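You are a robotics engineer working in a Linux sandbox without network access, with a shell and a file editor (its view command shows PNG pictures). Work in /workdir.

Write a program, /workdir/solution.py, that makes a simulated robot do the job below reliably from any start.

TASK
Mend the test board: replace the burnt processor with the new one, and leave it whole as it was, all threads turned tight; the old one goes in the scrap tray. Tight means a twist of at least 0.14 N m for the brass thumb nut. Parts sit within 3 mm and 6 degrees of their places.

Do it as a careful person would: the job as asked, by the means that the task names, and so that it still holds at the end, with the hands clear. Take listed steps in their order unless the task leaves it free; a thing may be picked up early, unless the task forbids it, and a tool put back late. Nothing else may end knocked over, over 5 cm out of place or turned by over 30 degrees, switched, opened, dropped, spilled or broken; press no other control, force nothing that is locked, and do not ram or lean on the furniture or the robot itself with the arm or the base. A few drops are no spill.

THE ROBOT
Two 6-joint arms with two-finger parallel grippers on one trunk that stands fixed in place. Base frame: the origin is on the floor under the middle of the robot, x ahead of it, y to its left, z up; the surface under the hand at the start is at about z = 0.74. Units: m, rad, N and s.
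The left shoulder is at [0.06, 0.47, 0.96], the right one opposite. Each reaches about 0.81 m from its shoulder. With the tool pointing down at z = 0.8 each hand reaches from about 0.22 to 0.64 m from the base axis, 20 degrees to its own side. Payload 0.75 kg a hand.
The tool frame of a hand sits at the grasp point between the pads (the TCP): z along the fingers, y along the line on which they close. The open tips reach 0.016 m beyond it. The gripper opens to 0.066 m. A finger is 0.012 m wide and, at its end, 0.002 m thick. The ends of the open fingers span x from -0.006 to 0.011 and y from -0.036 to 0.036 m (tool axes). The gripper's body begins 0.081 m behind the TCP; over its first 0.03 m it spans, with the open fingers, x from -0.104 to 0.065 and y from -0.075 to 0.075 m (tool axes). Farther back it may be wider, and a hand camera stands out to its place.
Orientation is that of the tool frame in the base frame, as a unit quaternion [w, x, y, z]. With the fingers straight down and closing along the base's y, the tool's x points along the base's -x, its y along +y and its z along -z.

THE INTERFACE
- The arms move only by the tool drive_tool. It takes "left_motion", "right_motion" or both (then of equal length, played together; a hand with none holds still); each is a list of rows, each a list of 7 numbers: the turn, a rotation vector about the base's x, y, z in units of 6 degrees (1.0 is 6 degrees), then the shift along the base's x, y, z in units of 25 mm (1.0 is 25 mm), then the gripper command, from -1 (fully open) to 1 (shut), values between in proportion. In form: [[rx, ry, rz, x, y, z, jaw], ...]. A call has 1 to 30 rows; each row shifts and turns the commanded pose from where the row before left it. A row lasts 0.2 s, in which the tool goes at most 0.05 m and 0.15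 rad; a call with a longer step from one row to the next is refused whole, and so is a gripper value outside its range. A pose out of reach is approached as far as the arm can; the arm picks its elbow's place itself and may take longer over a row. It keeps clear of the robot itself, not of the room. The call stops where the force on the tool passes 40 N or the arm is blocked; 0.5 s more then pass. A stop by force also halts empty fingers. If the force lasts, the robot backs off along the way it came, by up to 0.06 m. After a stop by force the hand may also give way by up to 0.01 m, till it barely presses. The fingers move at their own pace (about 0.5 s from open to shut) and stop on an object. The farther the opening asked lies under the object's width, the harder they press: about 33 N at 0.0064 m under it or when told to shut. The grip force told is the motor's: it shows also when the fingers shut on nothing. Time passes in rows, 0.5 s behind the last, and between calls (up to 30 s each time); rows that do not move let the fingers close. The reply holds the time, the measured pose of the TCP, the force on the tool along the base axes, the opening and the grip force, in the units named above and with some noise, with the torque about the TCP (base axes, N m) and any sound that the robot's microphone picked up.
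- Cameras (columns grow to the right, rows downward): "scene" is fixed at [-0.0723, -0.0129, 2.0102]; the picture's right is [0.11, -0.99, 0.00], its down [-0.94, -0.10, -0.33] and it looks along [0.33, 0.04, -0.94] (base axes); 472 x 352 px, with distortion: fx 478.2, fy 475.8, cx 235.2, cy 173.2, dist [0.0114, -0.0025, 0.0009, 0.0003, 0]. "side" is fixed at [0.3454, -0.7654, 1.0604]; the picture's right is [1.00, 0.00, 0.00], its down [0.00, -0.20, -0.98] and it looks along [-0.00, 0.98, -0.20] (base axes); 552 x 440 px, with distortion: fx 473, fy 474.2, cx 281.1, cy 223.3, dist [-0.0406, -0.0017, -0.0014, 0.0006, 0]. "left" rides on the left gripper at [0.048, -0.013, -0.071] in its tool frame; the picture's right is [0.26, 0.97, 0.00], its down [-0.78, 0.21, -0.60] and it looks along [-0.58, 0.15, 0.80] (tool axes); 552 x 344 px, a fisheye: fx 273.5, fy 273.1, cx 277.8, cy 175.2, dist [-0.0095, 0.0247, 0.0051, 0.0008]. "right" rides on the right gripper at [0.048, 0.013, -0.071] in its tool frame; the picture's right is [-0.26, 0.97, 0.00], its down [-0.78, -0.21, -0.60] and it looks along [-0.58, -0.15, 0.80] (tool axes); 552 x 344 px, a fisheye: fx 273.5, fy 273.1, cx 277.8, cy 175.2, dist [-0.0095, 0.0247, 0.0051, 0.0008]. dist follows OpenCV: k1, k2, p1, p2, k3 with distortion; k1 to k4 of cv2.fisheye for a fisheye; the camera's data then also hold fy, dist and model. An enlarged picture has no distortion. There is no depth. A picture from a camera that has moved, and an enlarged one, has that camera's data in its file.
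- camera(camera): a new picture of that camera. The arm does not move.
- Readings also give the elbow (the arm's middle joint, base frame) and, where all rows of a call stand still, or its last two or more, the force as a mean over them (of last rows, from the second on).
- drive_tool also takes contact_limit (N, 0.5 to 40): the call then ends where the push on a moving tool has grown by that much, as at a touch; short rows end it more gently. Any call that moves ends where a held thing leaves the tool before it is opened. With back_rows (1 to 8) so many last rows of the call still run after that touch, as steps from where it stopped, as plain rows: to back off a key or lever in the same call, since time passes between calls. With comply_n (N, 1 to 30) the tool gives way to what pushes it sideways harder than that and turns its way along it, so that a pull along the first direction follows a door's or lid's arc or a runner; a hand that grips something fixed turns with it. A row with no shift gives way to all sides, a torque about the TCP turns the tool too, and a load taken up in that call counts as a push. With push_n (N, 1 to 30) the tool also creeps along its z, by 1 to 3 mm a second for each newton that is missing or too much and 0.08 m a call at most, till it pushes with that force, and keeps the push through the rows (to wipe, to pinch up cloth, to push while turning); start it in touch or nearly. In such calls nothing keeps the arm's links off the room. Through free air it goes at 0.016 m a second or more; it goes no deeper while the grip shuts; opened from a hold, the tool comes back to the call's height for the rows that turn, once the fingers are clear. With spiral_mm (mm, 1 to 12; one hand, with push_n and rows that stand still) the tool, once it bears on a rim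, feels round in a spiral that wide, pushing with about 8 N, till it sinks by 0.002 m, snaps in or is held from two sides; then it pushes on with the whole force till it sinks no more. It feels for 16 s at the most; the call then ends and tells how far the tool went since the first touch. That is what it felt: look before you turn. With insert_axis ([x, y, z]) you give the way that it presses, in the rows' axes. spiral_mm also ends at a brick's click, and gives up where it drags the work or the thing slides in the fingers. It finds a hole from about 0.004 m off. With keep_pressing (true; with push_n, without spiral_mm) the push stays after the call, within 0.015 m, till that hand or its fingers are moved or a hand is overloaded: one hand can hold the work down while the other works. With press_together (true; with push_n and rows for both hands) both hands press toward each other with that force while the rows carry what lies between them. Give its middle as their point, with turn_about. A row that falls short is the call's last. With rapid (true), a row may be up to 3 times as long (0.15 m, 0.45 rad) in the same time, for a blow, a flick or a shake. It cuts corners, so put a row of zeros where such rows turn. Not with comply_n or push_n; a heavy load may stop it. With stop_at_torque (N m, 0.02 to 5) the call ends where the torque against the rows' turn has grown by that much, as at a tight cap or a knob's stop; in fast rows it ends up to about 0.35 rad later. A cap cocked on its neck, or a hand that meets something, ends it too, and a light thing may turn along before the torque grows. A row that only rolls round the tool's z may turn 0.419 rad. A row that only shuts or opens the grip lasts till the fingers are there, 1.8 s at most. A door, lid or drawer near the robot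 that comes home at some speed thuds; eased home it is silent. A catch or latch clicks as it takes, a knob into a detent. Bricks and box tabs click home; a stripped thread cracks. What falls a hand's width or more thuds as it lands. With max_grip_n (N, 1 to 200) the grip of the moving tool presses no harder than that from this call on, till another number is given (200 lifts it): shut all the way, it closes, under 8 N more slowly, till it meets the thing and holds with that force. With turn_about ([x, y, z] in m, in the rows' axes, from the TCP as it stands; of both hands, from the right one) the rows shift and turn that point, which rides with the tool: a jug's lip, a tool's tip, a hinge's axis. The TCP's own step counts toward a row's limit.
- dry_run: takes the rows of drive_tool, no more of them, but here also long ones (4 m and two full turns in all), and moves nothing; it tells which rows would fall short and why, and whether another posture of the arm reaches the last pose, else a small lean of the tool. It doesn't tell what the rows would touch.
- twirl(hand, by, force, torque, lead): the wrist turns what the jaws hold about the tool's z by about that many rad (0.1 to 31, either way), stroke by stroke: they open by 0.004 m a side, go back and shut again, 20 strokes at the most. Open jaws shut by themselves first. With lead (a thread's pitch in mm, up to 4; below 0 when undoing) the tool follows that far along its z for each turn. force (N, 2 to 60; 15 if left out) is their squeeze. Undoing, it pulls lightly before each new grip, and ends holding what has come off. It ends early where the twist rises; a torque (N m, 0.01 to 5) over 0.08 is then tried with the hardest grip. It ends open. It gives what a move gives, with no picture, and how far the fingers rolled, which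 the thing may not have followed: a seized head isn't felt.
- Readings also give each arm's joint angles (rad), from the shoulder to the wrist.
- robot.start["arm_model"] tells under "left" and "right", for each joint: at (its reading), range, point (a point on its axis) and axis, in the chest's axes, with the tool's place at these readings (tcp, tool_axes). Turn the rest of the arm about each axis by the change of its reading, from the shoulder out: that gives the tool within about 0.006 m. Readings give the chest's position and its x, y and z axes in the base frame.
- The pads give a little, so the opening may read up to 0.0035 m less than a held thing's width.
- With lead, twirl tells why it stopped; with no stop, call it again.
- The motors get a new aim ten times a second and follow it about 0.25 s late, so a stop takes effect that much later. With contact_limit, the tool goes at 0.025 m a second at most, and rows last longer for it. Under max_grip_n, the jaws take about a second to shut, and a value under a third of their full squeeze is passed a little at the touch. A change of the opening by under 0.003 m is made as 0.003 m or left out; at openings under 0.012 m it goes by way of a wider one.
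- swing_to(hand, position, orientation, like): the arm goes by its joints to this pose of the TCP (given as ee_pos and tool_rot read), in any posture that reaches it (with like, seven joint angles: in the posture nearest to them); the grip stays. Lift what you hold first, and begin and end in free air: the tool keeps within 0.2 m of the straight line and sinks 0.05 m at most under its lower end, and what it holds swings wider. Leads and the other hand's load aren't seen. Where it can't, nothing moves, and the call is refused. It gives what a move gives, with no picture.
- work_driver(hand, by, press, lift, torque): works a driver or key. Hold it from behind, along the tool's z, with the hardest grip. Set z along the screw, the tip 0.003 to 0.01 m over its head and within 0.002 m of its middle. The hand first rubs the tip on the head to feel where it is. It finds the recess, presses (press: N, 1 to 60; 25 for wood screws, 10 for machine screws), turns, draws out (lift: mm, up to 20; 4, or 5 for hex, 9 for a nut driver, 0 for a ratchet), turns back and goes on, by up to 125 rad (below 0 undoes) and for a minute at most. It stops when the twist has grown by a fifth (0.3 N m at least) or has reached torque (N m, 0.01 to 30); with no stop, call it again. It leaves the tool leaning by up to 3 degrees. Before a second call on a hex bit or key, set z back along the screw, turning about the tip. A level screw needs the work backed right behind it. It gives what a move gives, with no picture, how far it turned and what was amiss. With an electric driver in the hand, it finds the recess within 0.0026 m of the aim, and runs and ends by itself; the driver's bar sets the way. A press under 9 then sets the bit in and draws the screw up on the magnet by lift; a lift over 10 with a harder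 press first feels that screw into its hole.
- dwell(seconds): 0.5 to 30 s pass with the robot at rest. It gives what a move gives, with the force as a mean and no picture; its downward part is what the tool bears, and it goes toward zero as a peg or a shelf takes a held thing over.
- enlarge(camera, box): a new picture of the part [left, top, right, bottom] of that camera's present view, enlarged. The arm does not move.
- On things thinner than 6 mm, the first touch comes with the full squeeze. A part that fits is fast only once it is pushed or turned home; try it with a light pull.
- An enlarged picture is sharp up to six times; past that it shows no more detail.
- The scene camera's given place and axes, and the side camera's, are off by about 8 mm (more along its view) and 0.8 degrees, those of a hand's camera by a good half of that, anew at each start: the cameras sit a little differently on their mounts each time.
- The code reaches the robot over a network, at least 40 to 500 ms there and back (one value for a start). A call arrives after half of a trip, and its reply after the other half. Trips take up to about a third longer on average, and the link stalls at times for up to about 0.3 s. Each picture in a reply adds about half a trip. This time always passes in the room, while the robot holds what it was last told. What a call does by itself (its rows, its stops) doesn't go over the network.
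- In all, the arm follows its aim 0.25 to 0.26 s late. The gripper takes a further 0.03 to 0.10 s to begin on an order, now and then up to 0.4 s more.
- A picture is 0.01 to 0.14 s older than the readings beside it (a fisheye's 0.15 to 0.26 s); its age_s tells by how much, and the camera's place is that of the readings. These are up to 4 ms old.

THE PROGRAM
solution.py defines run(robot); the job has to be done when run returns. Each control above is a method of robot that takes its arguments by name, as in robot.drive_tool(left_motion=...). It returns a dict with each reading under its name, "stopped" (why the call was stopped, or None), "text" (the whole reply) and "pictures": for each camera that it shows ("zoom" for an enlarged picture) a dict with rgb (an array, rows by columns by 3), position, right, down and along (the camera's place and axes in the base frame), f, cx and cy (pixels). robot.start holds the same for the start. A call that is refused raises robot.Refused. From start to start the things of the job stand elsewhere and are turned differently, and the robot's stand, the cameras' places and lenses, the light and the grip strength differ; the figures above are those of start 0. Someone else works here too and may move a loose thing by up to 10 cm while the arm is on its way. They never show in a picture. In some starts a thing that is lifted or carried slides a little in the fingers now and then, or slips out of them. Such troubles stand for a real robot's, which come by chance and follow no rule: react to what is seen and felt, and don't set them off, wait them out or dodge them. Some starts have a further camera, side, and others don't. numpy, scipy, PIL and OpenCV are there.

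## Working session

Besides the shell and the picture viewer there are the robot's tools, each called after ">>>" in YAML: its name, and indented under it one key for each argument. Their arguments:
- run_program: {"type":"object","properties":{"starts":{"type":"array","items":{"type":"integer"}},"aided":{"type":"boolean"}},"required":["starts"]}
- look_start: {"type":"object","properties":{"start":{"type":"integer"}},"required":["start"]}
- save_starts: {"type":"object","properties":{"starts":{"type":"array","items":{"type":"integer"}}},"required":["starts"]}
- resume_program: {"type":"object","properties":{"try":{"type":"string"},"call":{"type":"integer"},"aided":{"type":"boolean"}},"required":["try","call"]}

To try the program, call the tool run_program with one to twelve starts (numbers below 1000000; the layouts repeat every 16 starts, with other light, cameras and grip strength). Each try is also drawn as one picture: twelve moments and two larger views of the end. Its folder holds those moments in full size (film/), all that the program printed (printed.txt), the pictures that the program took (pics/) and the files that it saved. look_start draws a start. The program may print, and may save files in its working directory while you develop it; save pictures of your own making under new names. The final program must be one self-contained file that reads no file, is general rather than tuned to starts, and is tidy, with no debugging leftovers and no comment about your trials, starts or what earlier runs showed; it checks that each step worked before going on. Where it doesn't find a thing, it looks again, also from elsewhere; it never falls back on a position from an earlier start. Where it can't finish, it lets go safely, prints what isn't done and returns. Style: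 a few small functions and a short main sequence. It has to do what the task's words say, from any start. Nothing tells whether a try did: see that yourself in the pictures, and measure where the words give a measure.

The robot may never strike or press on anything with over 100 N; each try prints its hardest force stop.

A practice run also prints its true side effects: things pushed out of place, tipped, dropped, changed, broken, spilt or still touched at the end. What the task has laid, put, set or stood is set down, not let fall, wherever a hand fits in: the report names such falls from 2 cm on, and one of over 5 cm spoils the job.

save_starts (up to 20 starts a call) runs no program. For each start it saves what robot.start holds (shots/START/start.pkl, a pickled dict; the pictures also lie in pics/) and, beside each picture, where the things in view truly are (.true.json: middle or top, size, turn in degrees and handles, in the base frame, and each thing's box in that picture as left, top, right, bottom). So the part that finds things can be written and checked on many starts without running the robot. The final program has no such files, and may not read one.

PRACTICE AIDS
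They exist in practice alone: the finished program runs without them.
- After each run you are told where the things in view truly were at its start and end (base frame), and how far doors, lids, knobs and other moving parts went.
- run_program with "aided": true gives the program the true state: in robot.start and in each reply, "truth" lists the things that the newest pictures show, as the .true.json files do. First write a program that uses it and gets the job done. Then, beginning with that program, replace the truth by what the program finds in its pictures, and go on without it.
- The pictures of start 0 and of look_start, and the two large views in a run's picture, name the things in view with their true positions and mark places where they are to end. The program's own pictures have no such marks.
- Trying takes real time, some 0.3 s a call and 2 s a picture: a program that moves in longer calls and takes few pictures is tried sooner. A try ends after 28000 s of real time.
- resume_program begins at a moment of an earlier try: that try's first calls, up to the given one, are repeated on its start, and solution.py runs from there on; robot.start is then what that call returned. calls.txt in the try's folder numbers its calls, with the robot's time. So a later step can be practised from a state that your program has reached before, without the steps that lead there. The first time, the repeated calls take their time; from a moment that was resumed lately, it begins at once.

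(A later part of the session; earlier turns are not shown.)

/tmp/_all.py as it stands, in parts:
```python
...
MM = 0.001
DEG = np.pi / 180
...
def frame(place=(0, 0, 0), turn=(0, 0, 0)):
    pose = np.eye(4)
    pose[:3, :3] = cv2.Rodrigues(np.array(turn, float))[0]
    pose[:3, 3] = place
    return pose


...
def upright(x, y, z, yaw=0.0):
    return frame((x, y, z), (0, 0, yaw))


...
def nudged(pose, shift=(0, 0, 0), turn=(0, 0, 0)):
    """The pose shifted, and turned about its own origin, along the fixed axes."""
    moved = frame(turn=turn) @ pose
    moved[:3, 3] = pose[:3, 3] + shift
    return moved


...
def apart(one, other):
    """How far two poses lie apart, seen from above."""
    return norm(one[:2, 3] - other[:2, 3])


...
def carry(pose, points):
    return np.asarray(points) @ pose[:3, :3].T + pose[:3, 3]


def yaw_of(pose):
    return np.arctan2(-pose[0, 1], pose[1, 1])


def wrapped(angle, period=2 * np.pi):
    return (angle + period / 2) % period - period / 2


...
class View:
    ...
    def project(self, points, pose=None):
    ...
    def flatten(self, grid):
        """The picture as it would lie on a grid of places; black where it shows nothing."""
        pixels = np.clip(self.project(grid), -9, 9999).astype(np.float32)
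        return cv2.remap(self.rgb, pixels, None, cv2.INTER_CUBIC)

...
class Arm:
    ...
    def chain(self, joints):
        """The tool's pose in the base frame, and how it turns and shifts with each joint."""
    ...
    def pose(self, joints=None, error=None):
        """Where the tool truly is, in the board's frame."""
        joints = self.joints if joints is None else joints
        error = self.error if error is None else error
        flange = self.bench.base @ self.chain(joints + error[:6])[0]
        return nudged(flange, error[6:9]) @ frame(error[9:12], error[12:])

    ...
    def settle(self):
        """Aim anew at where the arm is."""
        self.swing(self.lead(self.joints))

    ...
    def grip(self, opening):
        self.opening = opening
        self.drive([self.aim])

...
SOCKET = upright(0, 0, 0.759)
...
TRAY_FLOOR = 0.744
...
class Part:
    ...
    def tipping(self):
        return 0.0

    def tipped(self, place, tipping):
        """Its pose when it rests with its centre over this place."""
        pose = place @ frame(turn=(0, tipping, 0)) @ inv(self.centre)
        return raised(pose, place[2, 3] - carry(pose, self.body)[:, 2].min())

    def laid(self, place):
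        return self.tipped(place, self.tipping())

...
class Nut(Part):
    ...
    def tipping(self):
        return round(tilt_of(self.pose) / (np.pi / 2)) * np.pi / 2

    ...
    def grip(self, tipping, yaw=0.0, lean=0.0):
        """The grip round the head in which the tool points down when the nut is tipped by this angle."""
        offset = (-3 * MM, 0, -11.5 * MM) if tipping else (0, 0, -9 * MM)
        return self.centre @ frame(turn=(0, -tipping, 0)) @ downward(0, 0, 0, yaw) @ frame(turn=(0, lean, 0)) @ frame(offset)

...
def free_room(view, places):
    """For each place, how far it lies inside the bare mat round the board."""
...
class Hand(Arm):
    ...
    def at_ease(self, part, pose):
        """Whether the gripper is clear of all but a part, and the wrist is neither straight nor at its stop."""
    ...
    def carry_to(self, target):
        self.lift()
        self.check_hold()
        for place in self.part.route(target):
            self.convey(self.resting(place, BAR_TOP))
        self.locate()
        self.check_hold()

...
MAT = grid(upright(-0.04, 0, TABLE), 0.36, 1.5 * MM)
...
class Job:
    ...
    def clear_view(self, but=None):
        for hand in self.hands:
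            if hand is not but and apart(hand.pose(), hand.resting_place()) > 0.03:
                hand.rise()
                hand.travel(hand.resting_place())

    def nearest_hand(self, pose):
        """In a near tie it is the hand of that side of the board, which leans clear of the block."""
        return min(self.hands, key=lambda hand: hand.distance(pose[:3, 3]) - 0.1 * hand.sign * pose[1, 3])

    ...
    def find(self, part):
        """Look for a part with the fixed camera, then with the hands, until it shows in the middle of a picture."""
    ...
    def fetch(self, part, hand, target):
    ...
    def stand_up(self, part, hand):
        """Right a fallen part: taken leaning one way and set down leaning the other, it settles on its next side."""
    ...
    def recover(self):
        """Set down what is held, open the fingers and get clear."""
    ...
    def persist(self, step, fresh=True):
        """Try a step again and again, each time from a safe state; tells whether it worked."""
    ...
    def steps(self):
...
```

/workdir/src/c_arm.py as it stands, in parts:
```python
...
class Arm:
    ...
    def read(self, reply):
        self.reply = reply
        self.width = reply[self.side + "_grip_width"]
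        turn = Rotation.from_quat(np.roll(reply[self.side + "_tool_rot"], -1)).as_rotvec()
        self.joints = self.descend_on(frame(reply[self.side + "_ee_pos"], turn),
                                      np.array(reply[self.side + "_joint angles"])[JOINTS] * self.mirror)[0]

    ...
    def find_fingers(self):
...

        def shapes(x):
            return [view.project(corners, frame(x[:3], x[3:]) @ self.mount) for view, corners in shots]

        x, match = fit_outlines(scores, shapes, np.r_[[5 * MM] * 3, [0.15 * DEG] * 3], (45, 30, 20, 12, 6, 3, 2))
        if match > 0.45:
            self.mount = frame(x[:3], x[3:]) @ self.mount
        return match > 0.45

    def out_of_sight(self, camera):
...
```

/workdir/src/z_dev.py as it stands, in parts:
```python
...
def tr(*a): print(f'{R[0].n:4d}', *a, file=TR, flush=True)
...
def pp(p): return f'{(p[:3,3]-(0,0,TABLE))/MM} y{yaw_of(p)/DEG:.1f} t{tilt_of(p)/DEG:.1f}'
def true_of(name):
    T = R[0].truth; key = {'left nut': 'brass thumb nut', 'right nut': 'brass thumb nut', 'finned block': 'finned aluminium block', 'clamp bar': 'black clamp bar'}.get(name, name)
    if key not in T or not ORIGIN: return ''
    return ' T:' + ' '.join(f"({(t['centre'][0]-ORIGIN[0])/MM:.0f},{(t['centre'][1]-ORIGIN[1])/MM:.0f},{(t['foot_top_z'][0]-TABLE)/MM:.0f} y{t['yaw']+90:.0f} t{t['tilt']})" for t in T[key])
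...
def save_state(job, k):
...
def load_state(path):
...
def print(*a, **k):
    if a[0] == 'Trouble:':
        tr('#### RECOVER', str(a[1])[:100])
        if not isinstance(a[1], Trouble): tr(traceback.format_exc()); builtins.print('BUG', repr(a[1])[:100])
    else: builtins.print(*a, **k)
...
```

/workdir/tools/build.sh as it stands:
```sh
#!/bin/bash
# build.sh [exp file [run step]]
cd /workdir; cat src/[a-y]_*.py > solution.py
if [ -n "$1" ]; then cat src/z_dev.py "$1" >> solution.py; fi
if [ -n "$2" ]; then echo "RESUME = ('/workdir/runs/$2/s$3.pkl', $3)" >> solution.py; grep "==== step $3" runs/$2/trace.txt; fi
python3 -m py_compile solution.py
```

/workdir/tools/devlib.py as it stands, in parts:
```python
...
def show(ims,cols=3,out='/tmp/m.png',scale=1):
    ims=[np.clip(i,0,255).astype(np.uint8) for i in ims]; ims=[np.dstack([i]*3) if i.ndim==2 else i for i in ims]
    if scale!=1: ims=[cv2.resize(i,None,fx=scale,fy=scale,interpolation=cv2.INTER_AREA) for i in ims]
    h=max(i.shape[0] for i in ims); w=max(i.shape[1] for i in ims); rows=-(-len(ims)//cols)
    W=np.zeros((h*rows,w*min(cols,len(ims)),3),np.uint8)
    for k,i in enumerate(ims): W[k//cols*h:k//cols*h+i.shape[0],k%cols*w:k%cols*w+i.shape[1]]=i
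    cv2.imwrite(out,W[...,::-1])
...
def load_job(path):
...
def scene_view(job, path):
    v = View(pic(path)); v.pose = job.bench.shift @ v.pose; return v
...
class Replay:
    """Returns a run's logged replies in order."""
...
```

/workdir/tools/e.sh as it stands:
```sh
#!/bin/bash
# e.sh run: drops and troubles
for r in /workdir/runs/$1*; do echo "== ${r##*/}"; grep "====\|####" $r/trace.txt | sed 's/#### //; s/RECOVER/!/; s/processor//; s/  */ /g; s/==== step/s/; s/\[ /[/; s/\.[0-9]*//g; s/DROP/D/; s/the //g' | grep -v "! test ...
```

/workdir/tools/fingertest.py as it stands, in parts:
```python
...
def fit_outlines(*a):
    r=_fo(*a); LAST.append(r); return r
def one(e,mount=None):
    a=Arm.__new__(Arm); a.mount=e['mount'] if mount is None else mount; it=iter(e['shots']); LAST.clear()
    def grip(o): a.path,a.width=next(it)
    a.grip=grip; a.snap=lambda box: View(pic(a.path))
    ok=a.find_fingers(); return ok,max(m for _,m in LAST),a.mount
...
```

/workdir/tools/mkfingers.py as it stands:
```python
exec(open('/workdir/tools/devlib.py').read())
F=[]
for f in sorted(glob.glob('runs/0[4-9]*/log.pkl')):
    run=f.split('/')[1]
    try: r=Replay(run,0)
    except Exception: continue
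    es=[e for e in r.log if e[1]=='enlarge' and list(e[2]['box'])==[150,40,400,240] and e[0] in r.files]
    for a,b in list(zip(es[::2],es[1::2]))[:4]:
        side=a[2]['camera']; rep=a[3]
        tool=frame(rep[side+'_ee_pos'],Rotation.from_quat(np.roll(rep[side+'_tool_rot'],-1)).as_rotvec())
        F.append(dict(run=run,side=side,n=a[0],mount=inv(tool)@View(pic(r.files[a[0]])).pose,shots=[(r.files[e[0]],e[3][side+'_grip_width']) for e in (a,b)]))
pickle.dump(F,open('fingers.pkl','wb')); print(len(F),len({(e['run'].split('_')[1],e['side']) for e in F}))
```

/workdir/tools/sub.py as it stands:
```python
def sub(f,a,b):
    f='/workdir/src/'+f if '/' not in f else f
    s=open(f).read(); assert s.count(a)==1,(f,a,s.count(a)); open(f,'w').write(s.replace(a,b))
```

```bash
cd /workdir && sed -i "s/side=a\[2\]\['camera'\]; rep=a\[3\]/side=a[2]['camera']; rep=r.by[a[0]-1][3]/; s/e\[3\]\[side+'_grip_width'\]/r.by[e[0]-1][3][side+'_grip_width']/" tools/mkfingers.py && python3 tools/mkfingers.py && time python3 tools/fingertest.py
```

```text
134 100
match [0.15 0.58 0.59 0.6  0.66] 100
040_start10 left 0.6 [ 48.08 -13.26 -71.01] [ 50.54 -13.6  -72.39]
040_start10 right 0.58 [ 47.61  12.84 -70.21] [ 48.11  18.43 -66.91]
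044_start4 left 0.59 [ 48.66 -13.24 -70.38] [ 42.05 -13.51 -70.61]
044_start6 right 0.58 [ 47.69  12.5  -69.93] [ 53.96  18.57 -73.78]
045_start13 right 0.6 [ 48.33  13.35 -69.81] [ 53.58   9.59 -72.79]
045_start3 left 0.59 [ 44.93 -12.3  -67.6 ] [ 52.88 -12.75 -81.95]
046_start11 left 0.6 [ 47.34 -11.88 -70.59] [ 46.5  -11.31 -68.72]
046_start11 right 0.59 [ 48.61  13.1  -69.66] [ 55.96  17.44 -75.61]
046_start14 left 0.59 [ 48.34 -12.29 -71.  ] [ 49.79 -13.24 -77.5 ]
046_start15 left 0.6 [ 48.22 -13.58 -70.59] [ 45.19 -13.19 -72.08]
046_start8 left 0.6 [ 48.9  -12.35 -70.79] [ 46.69 -11.2  -73.33]
048_start8 right 0.58 [ 48.32  12.71 -70.03] [ 46.75  11.89 -77.27]
050_start32 left 0.59 [ 48.28 -13.11 -70.8 ] [ 45.51 -12.17 -72.86]
050_start32 right 0.58 [ 47.67  12.49 -69.81] [ 49.67  14.88 -65.31]
050_start35 left 0.6 [ 47.32 -12.53 -70.7 ] [ 48.43 -15.18 -72.95]
050_start36 right 0.6 [ 47.95  12.79 -69.81] [ 42.91  16.61 -60.87]
050_start38 left 0.59 [ 48.31 -12.3  -71.06] [ 50.3  -16.43 -82.7 ]
050_start38 right 0.59 [ 48.11  12.64 -70.11] [ 43.58  17.7  -69.09]
050_start43 left 0.6 [ 47.57 -12.58 -70.82] [ 44.37 -10.63 -67.02]
050_start43 right 0.15 [ 48.29  13.09 -69.88] [ 48.29  13.09 -69.88]
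051_start48 right 0.56 [ 47.93  12.9  -70.03] [ 45.09  17.63 -75.74]
051_start49 left 0.6 [ 47.62 -13.4  -70.8 ] [ 50.25 -12.42 -74.57]
051_start54 right 0.57 [ 48.22  12.89 -69.93] [ 49.87  14.72 -66.39]
052_start64 left 0.59 [ 47.7  -12.03 -71.05] [ 48.07 -12.16 -69.56]
052_start66 left 0.59 [ 47.98 -13.65 -70.6 ] [ 45.8  -11.49 -78.33]
052_start70 right 0.56 [ 47.92  12.87 -69.88] [ 47.45  14.25 -68.74]
054_start93 left 0.6 [ 47.15 -13.24 -71.1 ] [ 45.37 -13.64 -66.81]
055_start131 left 0.6 [ 48.41 -13.05 -71.1 ] [ 46.88 -12.47 -75.43]
055_start134 right 0.59 [ 48.38  12.63 -69.8 ] [ 45.8   12.64 -69.7 ]
055_start138 left 0.59 [ 47.78 -12.01 -70.58] [ 49.25 -10.73 -69.39]
055_start138 right 0.58 [ 48.12  12.8  -69.76] [ 48.3   15.19 -76.9 ]
064_start135 left 0.6 [ 48.39 -12.11 -70.39] [ 48.35 -12.64 -79.84]
064_start215 left 0.59 [ 47.42 -12.31 -70.81] [ 46.46 -12.95 -64.01]
064_start215 right 0.58 [ 48.39  12.95 -70.06] [ 46.59  14.58 -70.52]
064_start231 right 0.6 [ 48.19  13.4  -69.81] [ 51.36   9.69 -71.38]
064_start273 left 0.6 [ 48.71 -13.02 -70.71] [ 50.15 -11.27 -70.4 ]
064_start314 left 0.6 [ 47.11 -12.53 -71.02] [ 42.7  -12.71 -68.59]
064_start314 right 0.6 [ 48.07  12.92 -69.95] [ 51.73   9.68 -78.08]
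064_start332 left 0.59 [ 47.3  -12.72 -70.92] [ 46.64 -10.01 -76.66]
064_start332 right 0.58 [ 47.95  13.14 -69.86] [ 49.63  13.55 -76.85]
066_start242 left 0.59 [ 47.5  -13.04 -70.7 ] [ 48.74 -10.57 -72.1 ]
066_start268 left 0.59 [ 47.64 -12.54 -70.93] [ 43.05 -12.95 -73.9 ]
066_start268 right 0.58 [ 48.22  13.13 -69.92] [ 50.52  11.59 -68.18]
066_start287 left 0.59 [ 47.47 -12.64 -70.6 ] [ 52.6  -14.62 -75.41]
066_start298 right 0.58 [ 47.49  13.03 -69.59] [ 49.86  16.85 -75.21]
066_start334 right 0.59 [ 47.48  12.83 -69.72] [ 43.61  13.36 -68.33]
066_start337 left 0.6 [ 47.57 -11.95 -70.81] [ 45.37 -13.63 -75.24]
070_start210 right 0.59 [ 47.98  12.37 -70.11] [ 50.88   8.26 -77.02]
070_start214 left 0.2 [ 50.   -13.51 -69.46] [ 50.   -13.51 -69.46]
070_start218 right 0.59 [ 46.78  12.65 -68.41] [ 57.09  18.57 -77.47]
left given [ 47.96 -12.72 -70.74] [0.63 0.5  0.43] fitted [ 47.53 -12.21 -71.01] [3.14 2.42 4.59] diff [3.28 2.45 4.75] [ 8.07  6.01 14.35]
right given [ 47.99  12.78 -69.83] [0.36 0.3  0.32] fitted [ 48.6   12.95 -70.39] [3.94 3.79 5.52] diff [3.98 3.75 5.59] [10.31  7.43 14.19]
real	0m8.990s
user	0m16.058s
sys	0m0.214s
```

```bash
cd /workdir && cat > tools/fingerstress.py <<'EOF'
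exec(open('/workdir/tools/fingertest.py').read().split("if __name__")[0])
E,R=pickle.load(open('/tmp/fingers_out.pkl','rb'))
def job(k):
    e,r=E[k%len(E)],R[k%len(E)]
    if not r[0]: return None
    rng=np.random.default_rng(k); d=rng.normal(size=3)*(6,6,8); m=nudged(r[2],d*MM); ok,match,got=one(e,m)
    return ok,match,norm((got-r[2])[:3,3])/MM,len(LAST),d
O=[o for o in Pool(2).map(job,range(400)) if o]
print('fail',sum(not o[0] for o in O),'of',len(O),'err 50/90/99/max',np.percentile([o[2] for o in O if o[0]],[50,90,99,100]),'tries',Counter(o[3] for o in O))
for o in sorted([o for o in O if o[0]],key=lambda o:-o[2])[:6]+[o for o in O if not o[0]][:4]: print(o[0],round(o[1],2),round(o[2],1),o[4])
EOF
python3 tools/fingerstress.py
cat > /tmp/e.py <<'EOF'
exec(open('/workdir/tools/sub.py').read())
sub('c_arm.py', '''        def shapes(x):
            return [view.project(corners, frame(x[:3], x[3:]) @ self.mount) for view, corners in shots]

        x, match = fit_outlines(scores, shapes, np.r_[[5 * MM] * 3, [0.15 * DEG] * 3], (45, 30, 20, 12, 6, 3, 2))
        if match > 0.45:
            self.mount = frame(x[:3], x[3:]) @ self.mount
        return match > 0.45
''', '''        def mounted(x):
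            return frame(guess + x[:3], x[3:]) @ self.mount

        for guess in sorted(product((0, -8 * MM, 8 * MM), repeat=3), key=norm):
            x, match = fit_outlines(scores, lambda x: [view.project(corners, mounted(x)) for view, corners in shots],
                                    np.r_[[5 * MM] * 3, [0.15 * DEG] * 3], (45, 30, 20, 12, 6, 3, 2))
            if match > 0.48:
                self.mount = mounted(x)
                return True
        return False
''')
EOF
python3 /tmp/e.py; python3 tools/fingertest.py | grep "match\|start214\|start43 right"; python3 tools/fingerstress.py
```

```text
fail 81 of 392 err 50/90/99/max [0.1  0.19 0.27 1.08] tries Counter({1: 392})
True 0.47 1.1 [  3.79  -9.92 -19.03]
True 0.6 0.3 [ -0.     5.44 -10.82]
True 0.6 0.3 [ 6.61  2.03 -4.32]
True 0.6 0.3 [-4.83 -3.49 11.46]
True 0.6 0.3 [-4.09 -7.13  6.2 ]
True 0.6 0.3 [11.06  2.88  0.43]
False 0.29 19.9 [ 12.25 -15.33   3.34]
False 0.1 17.1 [-10.43  -8.02 -10.89]
False 0.13 14.2 [ -4.82   1.46 -13.25]
False 0.24 22.8 [ 10.96 -18.47   7.66]
match [0.56 0.58 0.59 0.6  0.66] 100
050_start43 right 0.57 [ 48.29  13.09 -69.88] [ 38.27  11.59 -67.7 ]
070_start214 left 0.6 [ 50.   -13.51 -69.46] [ 38.8  -12.93 -68.97]
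fail 4 of 400 err 50/90/99/max [0.1  0.19 0.26 0.28] tries Counter({1: 316, 2: 26, 5: 14, 6: 10, 4: 10, 3: 8, 7: 5, 27: 4, 17: 2, 8: 2, 15: 1, 22: 1, 12: 1})
True 0.6 0.3 [ -0.     5.44 -10.82]
True 0.6 0.3 [ 6.61  2.03 -4.32]
True 0.6 0.3 [ -6.56  -3.86 -10.74]
True 0.6 0.3 [-4.83 -3.49 11.46]
True 0.6 0.3 [-6.04  9.61 15.37]
True 0.6 0.3 [-4.09 -7.13  6.2 ]
False 0.23 23.4 [-11.55 -18.11   9.24]
False 0.38 23.8 [17.55  0.31 16.11]
False 0.29 22.2 [-15.06 -16.27  -1.58]
False 0.34 22.4 [16.79  6.61 13.28]
```

```bash
cd /workdir && cat > tools/room.py <<'EOF'
import sys,time
exec(open('/workdir/tools/devlib.py').read())
ims=[]
for run in sys.argv[1:]:
    job=load_job(f'runs/{run}/s25.pkl' if os.path.exists(f'runs/{run}/s25.pkl') else f'runs/{run}/s5.pkl'); r=Replay(run,0)
    n=pickle.load(open('/dev/null','rb')) if 0 else None
    big=[e[0] for e in r.log if e[1]=='enlarge' and e[2]['camera']=='scene' and e[2]['box'][2]-e[2]['box'][0]>250]
    v=scene_view(job,r.files[big[-1]]); v.rgb=v.rgb*job.bench.gain
    room=np.where(MAT[...,0]<0.1,free_room(v,MAT),0); part=job.fresh
    mat=cv2.convexHull(MAT[room>0][:,:2].astype(np.float32)); spots=MAT[::14,::14][room[::14,::14]>0.025]
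    path=[part.tipped(np.eye(4),np.pi-share*part.leans.sum())@part.grip(np.pi-part.leans[0]) for share in (0,1,.25,.5,.75)]; path+=[p@frame((0,0,-0.08)) for p in path[:2]]
    im=v.flatten(MAT).copy(); t=time.time()
    for hand in job.hands:
        C=Counter()
        for spot in spots:
            ok=np.zeros((24,7),bool); inside=np.zeros((24,2),bool)
            for k,yaw in enumerate(np.arange(0,360,15)*DEG):
                place=upright(*spot,yaw); inside[k]=[cv2.pointPolygonTest(mat,e,False)>0 for e in carry(place,[[0.15,0,0],[-0.11,0,0]])[:,:2].tolist()]
                ok[k]=[hand.at_ease(part,place@p) for p in path]
            a=ok[:,0]&ok[:,5]; b=ok[:,1]&ok[:,6]
            C['spots']+=1; C['pick']+=(a&inside[:,0]).sum(); C['put']+=(b&inside[:,1]).sum(); C['both-anywhere']+=(a&b).sum(); C['all-anywhere']+=ok.all(1).sum(); C['all']+=(ok.all(1)&inside.all(1)).sum(); C['no-approach']+=(ok[:,:5].all(1)&inside.all(1)).sum()
            i,j=np.rint((spot-MAT[0,0])[:2]/1.5e-3).astype(int)
            cv2.circle(im,(int(j)+3*hand.sign,int(i)),3,(255*int((a&inside[:,0]).any()),255*int((b&inside[:,1]).any()),0),-1)
        print(run,hand.side,{k:int(x) for k,x in C.items()},round(time.time()-t))
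    ims.append(im[::-1,::-1])
show(ims,2)
EOF
python3 tools/room.py 070_start209 070_start221
```

```text
070_start209 left {'spots': 190, 'pick': 14, 'put': 18, 'both-anywhere': 13, 'all-anywhere': 13, 'all': 0, 'no-approach': 0} 84
070_start209 right {'spots': 190, 'pick': 23, 'put': 43, 'both-anywhere': 0, 'all-anywhere': 0, 'all': 0, 'no-approach': 0} 188
070_start221 left {'spots': 219, 'pick': 0, 'put': 0, 'both-anywhere': 0, 'all-anywhere': 0, 'all': 0, 'no-approach': 0} 98
070_start221 right {'spots': 219, 'pick': 5, 'put': 7, 'both-anywhere': 0, 'all-anywhere': 0, 'all': 0, 'no-approach': 0} 255
```

View /tmp/m.png

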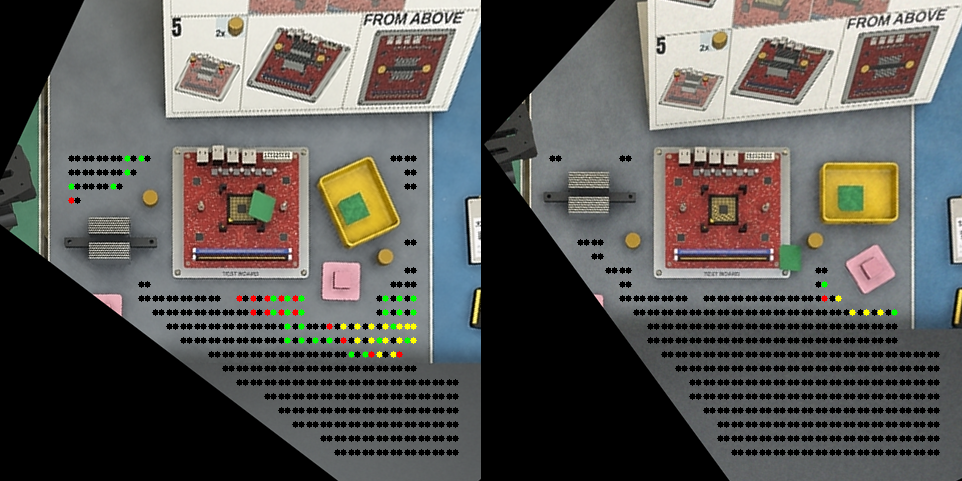

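```bash
cd /workdir && cat > exp/chips.py <<'EOF'
RESUME = None
import random
CYCLES = 5
def drop_on_route(job, chip, origin, target):
    hand = job.nearest_hand(SOCKET)
    job.find(chip)
    if chip.tipping() and not chip.burnt: job.stand_up(chip, hand)
    job.fetch(chip, hand, chip.laid(origin)); hand.carry_to(chip.laid(origin))
    left = [RND.uniform(0.015, apart(origin, target()) - 0.01)]; _drive = hand.drive
    def drive(aims):
        at = hand.chain(hand.aim)[0]
        for i, aim in enumerate(aims):
            p = hand.chain(aim)[0]; left[0] -= apart(p, at); at = p
            if left[0] < 0:
                del hand.drive
                if i: _drive(aims[:i])
                was = hand.pose() @ hand.hold
                hand.opening = hand.width + 0.006; _drive(aims[i:i + 2]); hand.robot.dwell(seconds=1.0); hand.opening = 0; _drive([hand.aim]); hand.settle()
                job.recover(); job.clear_view(); job.robot.camera(camera='scene')
                tr(f'#### DROP {chip.name} from {pp(was)}', true_of(chip.name)); raise StopIteration
        _drive(aims)
    hand.drive = drive
    try: hand.carry_to(chip.laid(target()))
    except StopIteration: pass
    finally: hand.__dict__.pop('drive', None)
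def experiment(robot):
    global RND
    RND = random.Random(int(robot.start['left_ee_pos'][0] * 1e4) + int(robot.start['right_force'][0] * 10))
    job, first = (load_state(RESUME[0]), RESUME[1]) if RESUME else (Job(robot), 0)
    rest = None
    for k, (_, step) in list(enumerate(job.steps()))[first:6]:
        if k: save_state(job, k)
        tr(f'==== step {k}'); rest = job.fresh.pose
        for c in range(CYCLES if k in (4, 5) else 1):
            if k == 4: job.persist(lambda: drop_on_route(job, job.burnt, SOCKET, lambda: upright(*job.tray.pose[:2, 3], TRAY_FLOOR, wrapped(yaw_of(job.tray.pose), np.pi / 2))))
            if k == 5: job.persist(lambda: drop_on_route(job, job.fresh, rest, lambda: SOCKET))
            if not job.persist(step): return print('FAILED at', k)
    print('DONE')
EOF
tools/build.sh exp/chips.py
```

```text
(no output)
```

>>> run_program:
  starts: [214,210,217,213,209,212]
  aided: true

```text
start 214: the program ran to its end; ended at 2504 s after 2369 calls; force stops 1, the hardest at 40 N; side effects: none; picture: runs/071_start214/film.png
truly, at the start (base frame, m): new processor middle [0.311, -0.234, 0.755], turned -104.0 degrees; finned aluminium block middle [0.462, -0.038, 0.78], turned -90.0 degrees; black clamp bar middle [0.462, -0.038, 0.773], turned -90.0 degrees; brass thumb nut middle [0.462, 0.022, 0.788], turned -90.0 degrees; brass thumb nut middle [0.462, -0.098, 0.788], turned -90.0 degrees; rig scrap top [0.457, -0.213, 0.744], turned -103.0 degrees; scrap tray middle [0.457, -0.213, 0.751], turned -103.0 degrees; disk caddy middle [0.437, -0.413, 0.745], turned -87.0 degrees; pink chip rest middle [0.311, -0.234, 0.746], turned -104.0 degrees; black blower middle [0.317, -0.415, 0.745], turned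 -98.0 degrees; copper heat pipe middle [0.547, -0.508, 0.753], turned -90.0 degrees; pink chip rest middle [0.312, 0.167, 0.746], turned -90.0 degrees; pink cooler rest middle [0.547, -0.51, 0.748], turned -90.0 degrees; test board leaflet middle [0.742, -0.147, 0.873], turned -92.0 degrees; blue main board middle [0.377, -0.56, 0.748], turned -88.0 degrees; left lid hinge middle [0.647, -0.545, 0.766], turned -95.0 degrees
truly, at the end (base frame, m): new processor middle [0.462, -0.038, 0.761], turned -90.0 degrees; finned aluminium block middle [0.301, 0.002, 0.757], turned -90.0 degrees; black clamp bar middle [0.302, 0.002, 0.75], turned -90.0 degrees; brass thumb nut middle [0.425, 0.098, 0.75], turned 74.0 degrees; brass thumb nut middle [0.389, -0.172, 0.75], turned -57.0 degrees; burnt processor middle [0.447, -0.23, 0.746], turned -99.0 degrees; rig scrap top [0.456, -0.225, 0.744], turned -99.0 degrees; scrap tray middle [0.456, -0.225, 0.751], turned -99.0 degrees; yellow dusting brush middle [0.365, 0.47, 0.785], turned -90.0 degrees; pink chip rest middle [0.311, -0.234, 0.746], turned -104.0 degrees; blue spray bottle middle [0.365, 0.585, 0.793], turned -90.0 degrees; pink chip rest middle [0.312, 0.167, 0.746], turned -90.0 degrees; orange spray cap middle [0.365, 0.525, 0.752], turned -90.0 degrees; swab tube middle [0.365, 0.357, 0.781], turned -90.0 degrees; green swab lid middle [0.365, 0.413, 0.748], turned -90.0 degrees; test board leaflet middle [0.742, -0.147, 0.873], turned -92.0 degrees
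DONE

start 210: the program ran to its end; ended at 2393 s after 2090 calls; force stops 0; side effects: none; picture: runs/071_start210/film.png
truly, at the start (base frame, m): new processor middle [0.342, 0.041, 0.755], turned -93.0 degrees; finned aluminium block middle [0.462, 0.212, 0.78], turned -90.0 degrees; black clamp bar middle [0.462, 0.212, 0.773], turned -90.0 degrees; brass thumb nut middle [0.462, 0.272, 0.788], turned -90.0 degrees; brass thumb nut middle [0.462, 0.152, 0.788], turned -90.0 degrees; rig scrap top [0.487, 0.012, 0.744], turned -90.0 degrees; pink chip rest middle [0.342, 0.041, 0.746], turned -93.0 degrees; pink chip rest middle [0.312, 0.417, 0.746], turned -90.0 degrees; black blower middle [0.317, -0.165, 0.745], turned -98.0 degrees; disk caddy middle [0.437, -0.163, 0.745], turned -87.0 degrees; scrap tray middle [0.487, 0.012, 0.751], turned -90.0 degrees; swab tube middle [0.365, 0.607, 0.781], turned -90.0 degrees; blue main board middle [0.377, -0.31, 0.748], turned -88.0 degrees; copper heat pipe middle [0.547, -0.258, 0.753], turned -90.0 degrees; test board leaflet middle [0.691, 0.194, 0.873], turned -91.0 degrees
truly, at the end (base frame, m): new processor middle [0.429, 0.136, 0.756], turned 106.0 degrees; finned aluminium block middle [0.305, 0.253, 0.757], turned -90.0 degrees; black clamp bar middle [0.306, 0.253, 0.75], turned -90.0 degrees; brass thumb nut middle [0.424, 0.347, 0.75], turned 68.0 degrees; brass thumb nut middle [0.417, 0.076, 0.75], turned 43.0 degrees; burnt processor middle [0.469, 0.018, 0.746], turned 93.0 degrees; rig scrap top [0.474, 0.011, 0.744], turned -87.0 degrees; swab tube middle [0.365, 0.607, 0.781], turned -90.0 degrees; pink chip rest middle [0.312, 0.417, 0.746], turned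 -90.0 degrees; green swab lid middle [0.365, 0.663, 0.748], turned -90.0 degrees; yellow dusting brush middle [0.365, 0.72, 0.785], turned -90.0 degrees; blue main board middle [0.377, -0.31, 0.748], turned -88.0 degrees; orange spray cap middle [0.365, 0.775, 0.752], turned -90.0 degrees; blue spray bottle middle [0.365, 0.835, 0.793], turned -90.0 degrees
FAILED at 5

start 217: the program ran to its end; ended at 1195 s after 1055 calls; force stops 0; side effects: none; picture: runs/071_start217/film.png
truly, at the start (base frame, m): new processor middle [0.297, -0.039, 0.755], turned -92.0 degrees; finned aluminium block middle [0.412, 0.112, 0.78], turned -90.0 degrees; black clamp bar middle [0.412, 0.112, 0.773], turned -90.0 degrees; brass thumb nut middle [0.412, 0.172, 0.788], turned -90.0 degrees; brass thumb nut middle [0.412, 0.052, 0.788], turned -90.0 degrees; rig scrap top [0.424, -0.088, 0.744], turned -56.0 degrees; pink chip rest middle [0.297, -0.039, 0.746], turned -92.0 degrees; scrap tray middle [0.424, -0.088, 0.751], turned -56.0 degrees; pink chip rest middle [0.262, 0.317, 0.746], turned -90.0 degrees; swab tube middle [0.315, 0.507, 0.781], turned -90.0 degrees; black blower middle [0.267, -0.265, 0.745], turned -98.0 degrees; disk caddy middle [0.387, -0.263, 0.745], turned -87.0 degrees; green swab lid middle [0.315, 0.563, 0.748], turned -90.0 degrees; yellow dusting brush middle [0.315, 0.62, 0.785], turned -90.0 degrees; test board leaflet middle [0.679, 0.023, 0.873], turned -96.0 degrees; copper heat pipe middle [0.497, -0.358, 0.753], turned -90.0 degrees
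truly, at the end (base frame, m): new processor middle [0.297, -0.039, 0.755], turned -92.0 degrees; finned aluminium block middle [0.257, 0.148, 0.757], turned -90.0 degrees; black clamp bar middle [0.257, 0.147, 0.75], turned -90.0 degrees; brass thumb nut middle [0.372, 0.247, 0.75], turned 72.0 degrees; brass thumb nut middle [0.358, -0.021, 0.75], turned 70.0 degrees; burnt processor middle [0.204, 0.029, 0.742], turned -89.0 degrees; rig scrap top [0.425, -0.089, 0.744], turned -56.0 degrees; pink chip rest middle [0.297, -0.039, 0.746], turned -92.0 degrees; scrap tray middle [0.425, -0.089, 0.751], turned -56.0 degrees; swab tube middle [0.315, 0.507, 0.781], turned -90.0 degrees; pink chip rest middle [0.262, 0.317, 0.746], turned -90.0 degrees; yellow dusting brush middle [0.315, 0.62, 0.785], turned -90.0 degrees; green swab lid middle [0.315, 0.563, 0.748], turned -90.0 degrees; black blower middle [0.267, -0.265, 0.745], turned -98.0 degrees; orange spray cap middle [0.315, 0.675, 0.752], turned -90.0 degrees; blue spray bottle middle [0.315, 0.735, 0.793], turned -90.0 degrees
FAILED at 4

start 213: the program ran to its end; ended at 2444 s after 1931 calls; force stops 0; side effects: none; picture: runs/071_start213/film.png
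truly, at the start (base frame, m): new processor middle [0.303, -0.056, 0.755], turned -69.0 degrees; finned aluminium block middle [0.412, 0.112, 0.78], turned -90.0 degrees; black clamp bar middle [0.412, 0.112, 0.773], turned -90.0 degrees; brass thumb nut middle [0.412, 0.172, 0.788], turned -90.0 degrees; brass thumb nut middle [0.412, 0.052, 0.788], turned -90.0 degrees; rig scrap top [0.408, -0.061, 0.744], turned -83.0 degrees; pink chip rest middle [0.303, -0.056, 0.746], turned -69.0 degrees; swab tube middle [0.315, 0.507, 0.781], turned -90.0 degrees; pink chip rest middle [0.262, 0.317, 0.746], turned -90.0 degrees; scrap tray middle [0.408, -0.061, 0.751], turned -83.0 degrees; black blower middle [0.267, -0.265, 0.745], turned -98.0 degrees; green swab lid middle [0.315, 0.563, 0.748], turned -90.0 degrees; disk caddy middle [0.387, -0.263, 0.745], turned -87.0 degrees; yellow dusting brush middle [0.315, 0.62, 0.785], turned -90.0 degrees; white cleaning caddy middle [0.5, 0.64, 0.754], turned -90.0 degrees; test board leaflet middle [0.65, 0.011, 0.873], turned -104.0 degrees
truly, at the end (base frame, m): new processor middle [0.412, 0.112, 0.761], turned -90.0 degrees; finned aluminium block middle [0.256, 0.151, 0.757], turned -90.0 degrees; black clamp bar middle [0.257, 0.151, 0.75], turned -90.0 degrees; brass thumb nut middle [0.374, 0.246, 0.75], turned 68.0 degrees; brass thumb nut middle [0.286, 0.003, 0.75], turned 71.0 degrees; burnt processor middle [0.399, -0.073, 0.746], turned -82.0 degrees; rig scrap top [0.409, -0.064, 0.744], turned -82.0 degrees; scrap tray middle [0.409, -0.064, 0.751], turned -82.0 degrees; pink chip rest middle [0.302, -0.057, 0.746], turned -69.0 degrees; test board leaflet middle [0.65, 0.011, 0.873], turned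 -104.0 degrees; pink chip rest middle [0.262, 0.317, 0.746], turned -90.0 degrees; blue main board middle [0.327, -0.41, 0.748], turned -88.0 degrees; pink cooler rest middle [0.497, -0.36, 0.748], turned -90.0 degrees; black blower middle [0.267, -0.265, 0.745], turned -98.0 degrees; disk caddy middle [0.387, -0.263, 0.745], turned -87.0 degrees; copper heat pipe middle [0.497, -0.358, 0.753], turned -90.0 degrees
DONE

start 209: the program ran to its end; ended at 1695 s after 1621 calls; force stops 0; side effects: none; picture: runs/071_start209/film.png
truly, at the start (base frame, m): new processor middle [0.31, 0.062, 0.755], turned -91.0 degrees; finned aluminium block middle [0.412, 0.212, 0.78], turned -90.0 degrees; black clamp bar middle [0.412, 0.212, 0.773], turned -90.0 degrees; brass thumb nut middle [0.412, 0.272, 0.788], turned -90.0 degrees; brass thumb nut middle [0.412, 0.152, 0.788], turned -90.0 degrees; rig scrap top [0.424, 0.036, 0.744], turned 24.0 degrees; pink chip rest middle [0.31, 0.062, 0.746], turned -91.0 degrees; scrap tray middle [0.424, 0.036, 0.751], turned 24.0 degrees; disk caddy middle [0.387, -0.163, 0.745], turned -87.0 degrees; black blower middle [0.267, -0.165, 0.745], turned -98.0 degrees; pink chip rest middle [0.262, 0.417, 0.746], turned -90.0 degrees; swab tube middle [0.315, 0.607, 0.781], turned -90.0 degrees; copper heat pipe middle [0.497, -0.258, 0.753], turned -90.0 degrees; test board leaflet middle [0.655, 0.116, 0.873], turned -88.0 degrees; pink cooler rest middle [0.497, -0.26, 0.748], turned -90.0 degrees; blue main board middle [0.327, -0.31, 0.748], turned -88.0 degrees
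truly, at the end (base frame, m): new processor middle [0.412, 0.212, 0.761], turned -90.0 degrees; finned aluminium block middle [0.361, 0.405, 0.757], turned -90.0 degrees; black clamp bar middle [0.361, 0.405, 0.75], turned -90.0 degrees; brass thumb nut middle [0.431, 0.345, 0.75], turned 63.0 degrees; brass thumb nut middle [0.342, 0.0, 0.75], turned 80.0 degrees; burnt processor middle [0.422, 0.047, 0.746], turned 116.0 degrees; rig scrap top [0.428, 0.039, 0.744], turned 25.0 degrees; scrap tray middle [0.428, 0.039, 0.751], turned 25.0 degrees; pink chip rest middle [0.31, 0.061, 0.746], turned -92.0 degrees; test board leaflet middle [0.655, 0.116, 0.873], turned -88.0 degrees; pink chip rest middle [0.262, 0.417, 0.746], turned -90.0 degrees; blue main board middle [0.327, -0.31, 0.748], turned -88.0 degrees; disk caddy middle [0.387, -0.163, 0.745], turned -87.0 degrees; swab tube middle [0.315, 0.607, 0.781], turned -90.0 degrees; black blower middle [0.267, -0.165, 0.745], turned -98.0 degrees; right lid hinge middle [0.597, -0.365, 0.766], turned -85.0 degrees
DONE

start 212: the program ran to its end; ended at 3891 s after 2574 calls; force stops 0; side effects: rig chip is still touched; picture: runs/071_start212/film.png
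truly, at the start (base frame, m): new processor middle [0.299, -0.094, 0.755], turned -99.0 degrees; finned aluminium block middle [0.412, 0.112, 0.78], turned -90.0 degrees; black clamp bar middle [0.412, 0.112, 0.773], turned -90.0 degrees; brass thumb nut middle [0.412, 0.172, 0.788], turned -90.0 degrees; brass thumb nut middle [0.412, 0.052, 0.788], turned -90.0 degrees; rig scrap top [0.417, -0.092, 0.744], turned 161.0 degrees; pink chip rest middle [0.299, -0.094, 0.746], turned -99.0 degrees; scrap tray middle [0.417, -0.092, 0.751], turned 161.0 degrees; pink chip rest middle [0.262, 0.317, 0.746], turned -90.0 degrees; disk caddy middle [0.387, -0.263, 0.745], turned -87.0 degrees; black blower middle [0.267, -0.265, 0.745], turned -98.0 degrees; swab tube middle [0.315, 0.507, 0.781], turned -90.0 degrees; copper heat pipe middle [0.497, -0.358, 0.753], turned -90.0 degrees; green swab lid middle [0.315, 0.563, 0.748], turned -90.0 degrees; pink cooler rest middle [0.497, -0.36, 0.748], turned -90.0 degrees; blue main board middle [0.327, -0.41, 0.748], turned -88.0 degrees
truly, at the end (base frame, m): new processor middle [0.338, 0.02, 0.754], turned -90.0 degrees; finned aluminium block middle [0.254, 0.154, 0.757], turned -90.0 degrees; black clamp bar middle [0.254, 0.153, 0.75], turned -90.0 degrees; brass thumb nut middle [0.373, 0.249, 0.75], turned 75.0 degrees; brass thumb nut middle [0.351, -0.04, 0.751], turned 89.0 degrees; burnt processor middle [0.415, -0.087, 0.746], turned -108.0 degrees; rig scrap top [0.421, -0.095, 0.744], turned 160.0 degrees; pink chip rest middle [0.299, -0.095, 0.746], turned -99.0 degrees; scrap tray middle [0.421, -0.095, 0.751], turned 160.0 degrees; disk caddy middle [0.387, -0.263, 0.745], turned -87.0 degrees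; black blower middle [0.267, -0.265, 0.745], turned -98.0 degrees; blue main board middle [0.327, -0.41, 0.748], turned -88.0 degrees; pink chip rest middle [0.262, 0.317, 0.746], turned -90.0 degrees; test board leaflet middle [0.714, 0.01, 0.873], turned -84.0 degrees; copper heat pipe middle [0.497, -0.358, 0.753], turned -90.0 degrees; pink cooler rest middle [0.497, -0.36, 0.748], turned -90.0 degrees
FAILED at 5
```

```bash
cd /workdir && tools/e.sh 071 100
```

```text
== 071_start209

s4 434 D burnt from [-8 -11 45 ] y4 t0 T:(-6,-10,19 y-7 t5)
s4 566 D burnt from [-28 -36 55] y14 t0 T:(-15,-105,-1 y198 t164)
s4 685 D burnt from [-43 -67 48] y23 t179 T:(-38,-63,13 y194 t175)
s4 816 D burnt from [-12 -122 38] y25 t179 T:(-6,-122,-2 y201 t133)
s4 965 D burnt from [-25 -96 41] y25 t179 T:(-11,-100,-2 y181 t160)
s51078 D new from [-80 -120 26] y-1 t1 T:(-82,-121,0 y-3 t21)
s51207 D new from [-44 -57 44] y-0 t0 T:(-43,-55,14 y-2 t16)
s51325 D new from [-43 -58 44] y-0 t0 T:(-38,-57,14 y3 t0)
s51442 D new from [-98 -149 27] y-1 t1 T:(-99,-149,13 y-2 t0)
s51558 D new from [-50 -70 35] y-0 t0 T:(-46,-68,14 y-10 t19)
== 071_start210

s4 440 D burnt from [-27 -33 58] y-0 t0 T:(15,-49,11 y231 t149)
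s4 539 ! fingers missed burnt 
s4 596 ! something is in way at burnt 
s4 634 ! fingers missed burnt +
s4 716 ! something is in way at burnt +++++
s4 930 ! fingers missed burnt 
s4 969 ! something is in way at burnt 
s41005 ! fingers missed burnt 
s41039 ! something is in way at burnt +
s41106 ! fingers missed burnt 
s41146 ! something is in way at burnt +
s41293 D burnt from [-27 -35 62] y0 t179 T:(-7,-38,11 y215 t147)
s41417 D burnt from [-46 -67 40] y2 t179 T:(-50,-105,-1 y184 t167)
s41509 ! fingers missed burnt 
s41618 D burnt from [-46 -60 47] y1 t179 T:(-42,-59,13 y201 t168)
s51737 D new from [-69 -94 35] y-1 t0 T:(-68,-97,0 y-1 t25)
s51861 D new from [-55 -77 35] y-0 t0 T:(-45,-101,0 y-47 t19)
s51899 ! something is in way at new +
s52068 D new from [-30 -39 57] y-0 t0 T:(-33,-76,14 y196 t180)
s52072 ! there is no room to turn new over+++++++++
== 071_start212

s4 430 D burnt from [-19 -134 39] y-19 t11 T:(-38,-138,0 y-50 t46)
s4 471 ! burnt is not at its last place
s4 540 ! burnt is nowhere to be seen
s4 593 ! something is in way at burnt 
s4 621 ! burnt is not at its last place
s4 690 ! burnt is nowhere to be seen
s4 810 ! stopped in row 5 (right hand): held thing left tool; commanded pose is now measured 
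s4 854 ! stopped in row 9 (right hand): held thing left tool; commanded pose is now measured 
s4 889 ! something is in way at burnt 
s4 994 D burnt from [-33 -41 49] y-14 t0 T:(-41,-48,14 y-27 t24)
s41034 ! something is in way at burnt 
s41206 D burnt from [-40 -52 43] y-16 t0 T:(-38,-56,14 y-24 t8)
s41378 D burnt from [-22 -125 37] y-20 t10 T:(-21,-129,0 y-20 t0)
s41413 ! burnt slipped from fingers
s41454 ! stopped in row 23 (right hand): held thing left tool; commanded pose is now measured
s41568 D burnt from [-39 -51 43] y-17 t0 T:(-35,-52,14 y-13 t0)
s51732 D new from [-95 -175 29] y-6 t6 T:(-92,-176,0 y-4 t11)
s51896 D new from [-24 -33 57] y-0 t0 T:(-24,-56,14 y-22 t0)
s52007 D new from [-61 -101 36 ] y-2 t2 T:(-59,-98,4 y0 t34)
s52129 D new from [-59 -90 36] y-2 t1 T:(-61,-102,0 y0 t22)
s52173 ! something is in way at new ++
s52298 ! stopped in row 5 (right hand): held thing left tool; commanded pose is now measured 
s52343 ! something is in way at new +++++
== 071_start213

s4 434 D burnt from [-31 -100 35] y6 t4 T:(-36,-97,0 y0 t26)
s4 618 D burnt from [-41 -68 34] y6 t1 T:(-39,-66,14 y6 t9)
s4 785 D burnt from [-28 -104 35] y6 t4 T:(-30,-103,4 y7 t29)
s4 827 ! something is in way at burnt 
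s41000 D burnt from [-47 -60 44] y7 t0 T:(-42,-60,14 y14 t16)
s41101 ! stopped in row 5 (right hand): held thing left tool; commanded pose is now measured 
s41199 D burnt from [-19 -133 36] y7 t8 T:(-21,-143,4 y8 t29)
s51325 D new from [-38 -49 43] y0 t0 T:(-32,-53,14 y-3 t0)
s51443 D new from [-49 -68 35] y2 t0 T:(-47,-72,14 y-12 t19)
s51572 D new from [-90 -140 35] y15 t0 T:(-88,-137,0 y17 t21)
s51702 D new from [-19 -22 48] y0 t0 T:(-18,-19,19 y2 t16)
s51801 ! stopped in row 11 (left hand): held thing left tool; commanded pose is now measured 
s51864 D new from [-68 -101 36 ] y8 t0 T:(-65,-101,0 y9 t22)
== 071_start214

s2 328 ! stopped in row 27 (right hand): force on tool passed its limit at 40 N (readings are fro
s4 508 D burnt from [-37 -81 36] y-12 t0 T:(-37,-82,14 y-12 t0)
s4 627 D burnt from [-41 -53 44] y-11 t0 T:(-37,-55,14 y-17 t8)
s4 751 D burnt from [-37 -82 35] y-12 t0 T:(-40,-96,0 y0 t27)
s4 875 D burnt from [-22 -27 57] y-6 t1 T:(-35,-45,14 y-10 t30)
s41011 D burnt from [-30 -102 35] y-12 t0 T:(-25,-101,4 y-12 t33)
s41046 ! something is in way at burnt +++++
s51407 D new from [-23 -33 55] y-2 t0 T:(-5,-31,14 y0 t23)
s51539 D new from [-45 -62 44] y0 t0 T:(-39,-61,14 y1 t0)
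s51660 D new from [-101 -134 33] y-7 t0 T:(-100,-129,0 y6 t36)
s51786 D new from [-114 -152 34] y-9 t0 T:(-114,-152,0 y-9 t0)
s51842 ! new does not sit in its place
s51957 D new from [-107 -143 34] y-8 t0 T:(-106,-142,0 y-9 t0)
s52020 ! new does not sit in its place++++
s52303 ! fingers missed new 
== 071_start217

s4 458 D burnt from [-36 -46 55] y26 t0 T:(-45,-61,13 y32 t168)
s4 608 ! burnt is not as it should be+
s4 658 ! left hand is held back
s4 684 ! right hand is held back
s4 718 ! something is in way at burnt 
s4 740 ! burnt is not as it should be
s4 766 ! left hand is held back
s4 791 ! right hand is held back
s4 811 ! left hand is held back
s4 828 ! burnt is not as it should be
s4 850 ! left hand is held back
s4 871 ! right hand is held back
s4 893 ! left hand is held back
s4 916 ! burnt is not as it should be
s4 941 ! left hand is held back
s4 962 ! right hand is held back
s4 984 ! left hand is held back
s41007 ! burnt is not as it should be
s41034 ! left hand is held back
s41055 ! right hand is held back
```

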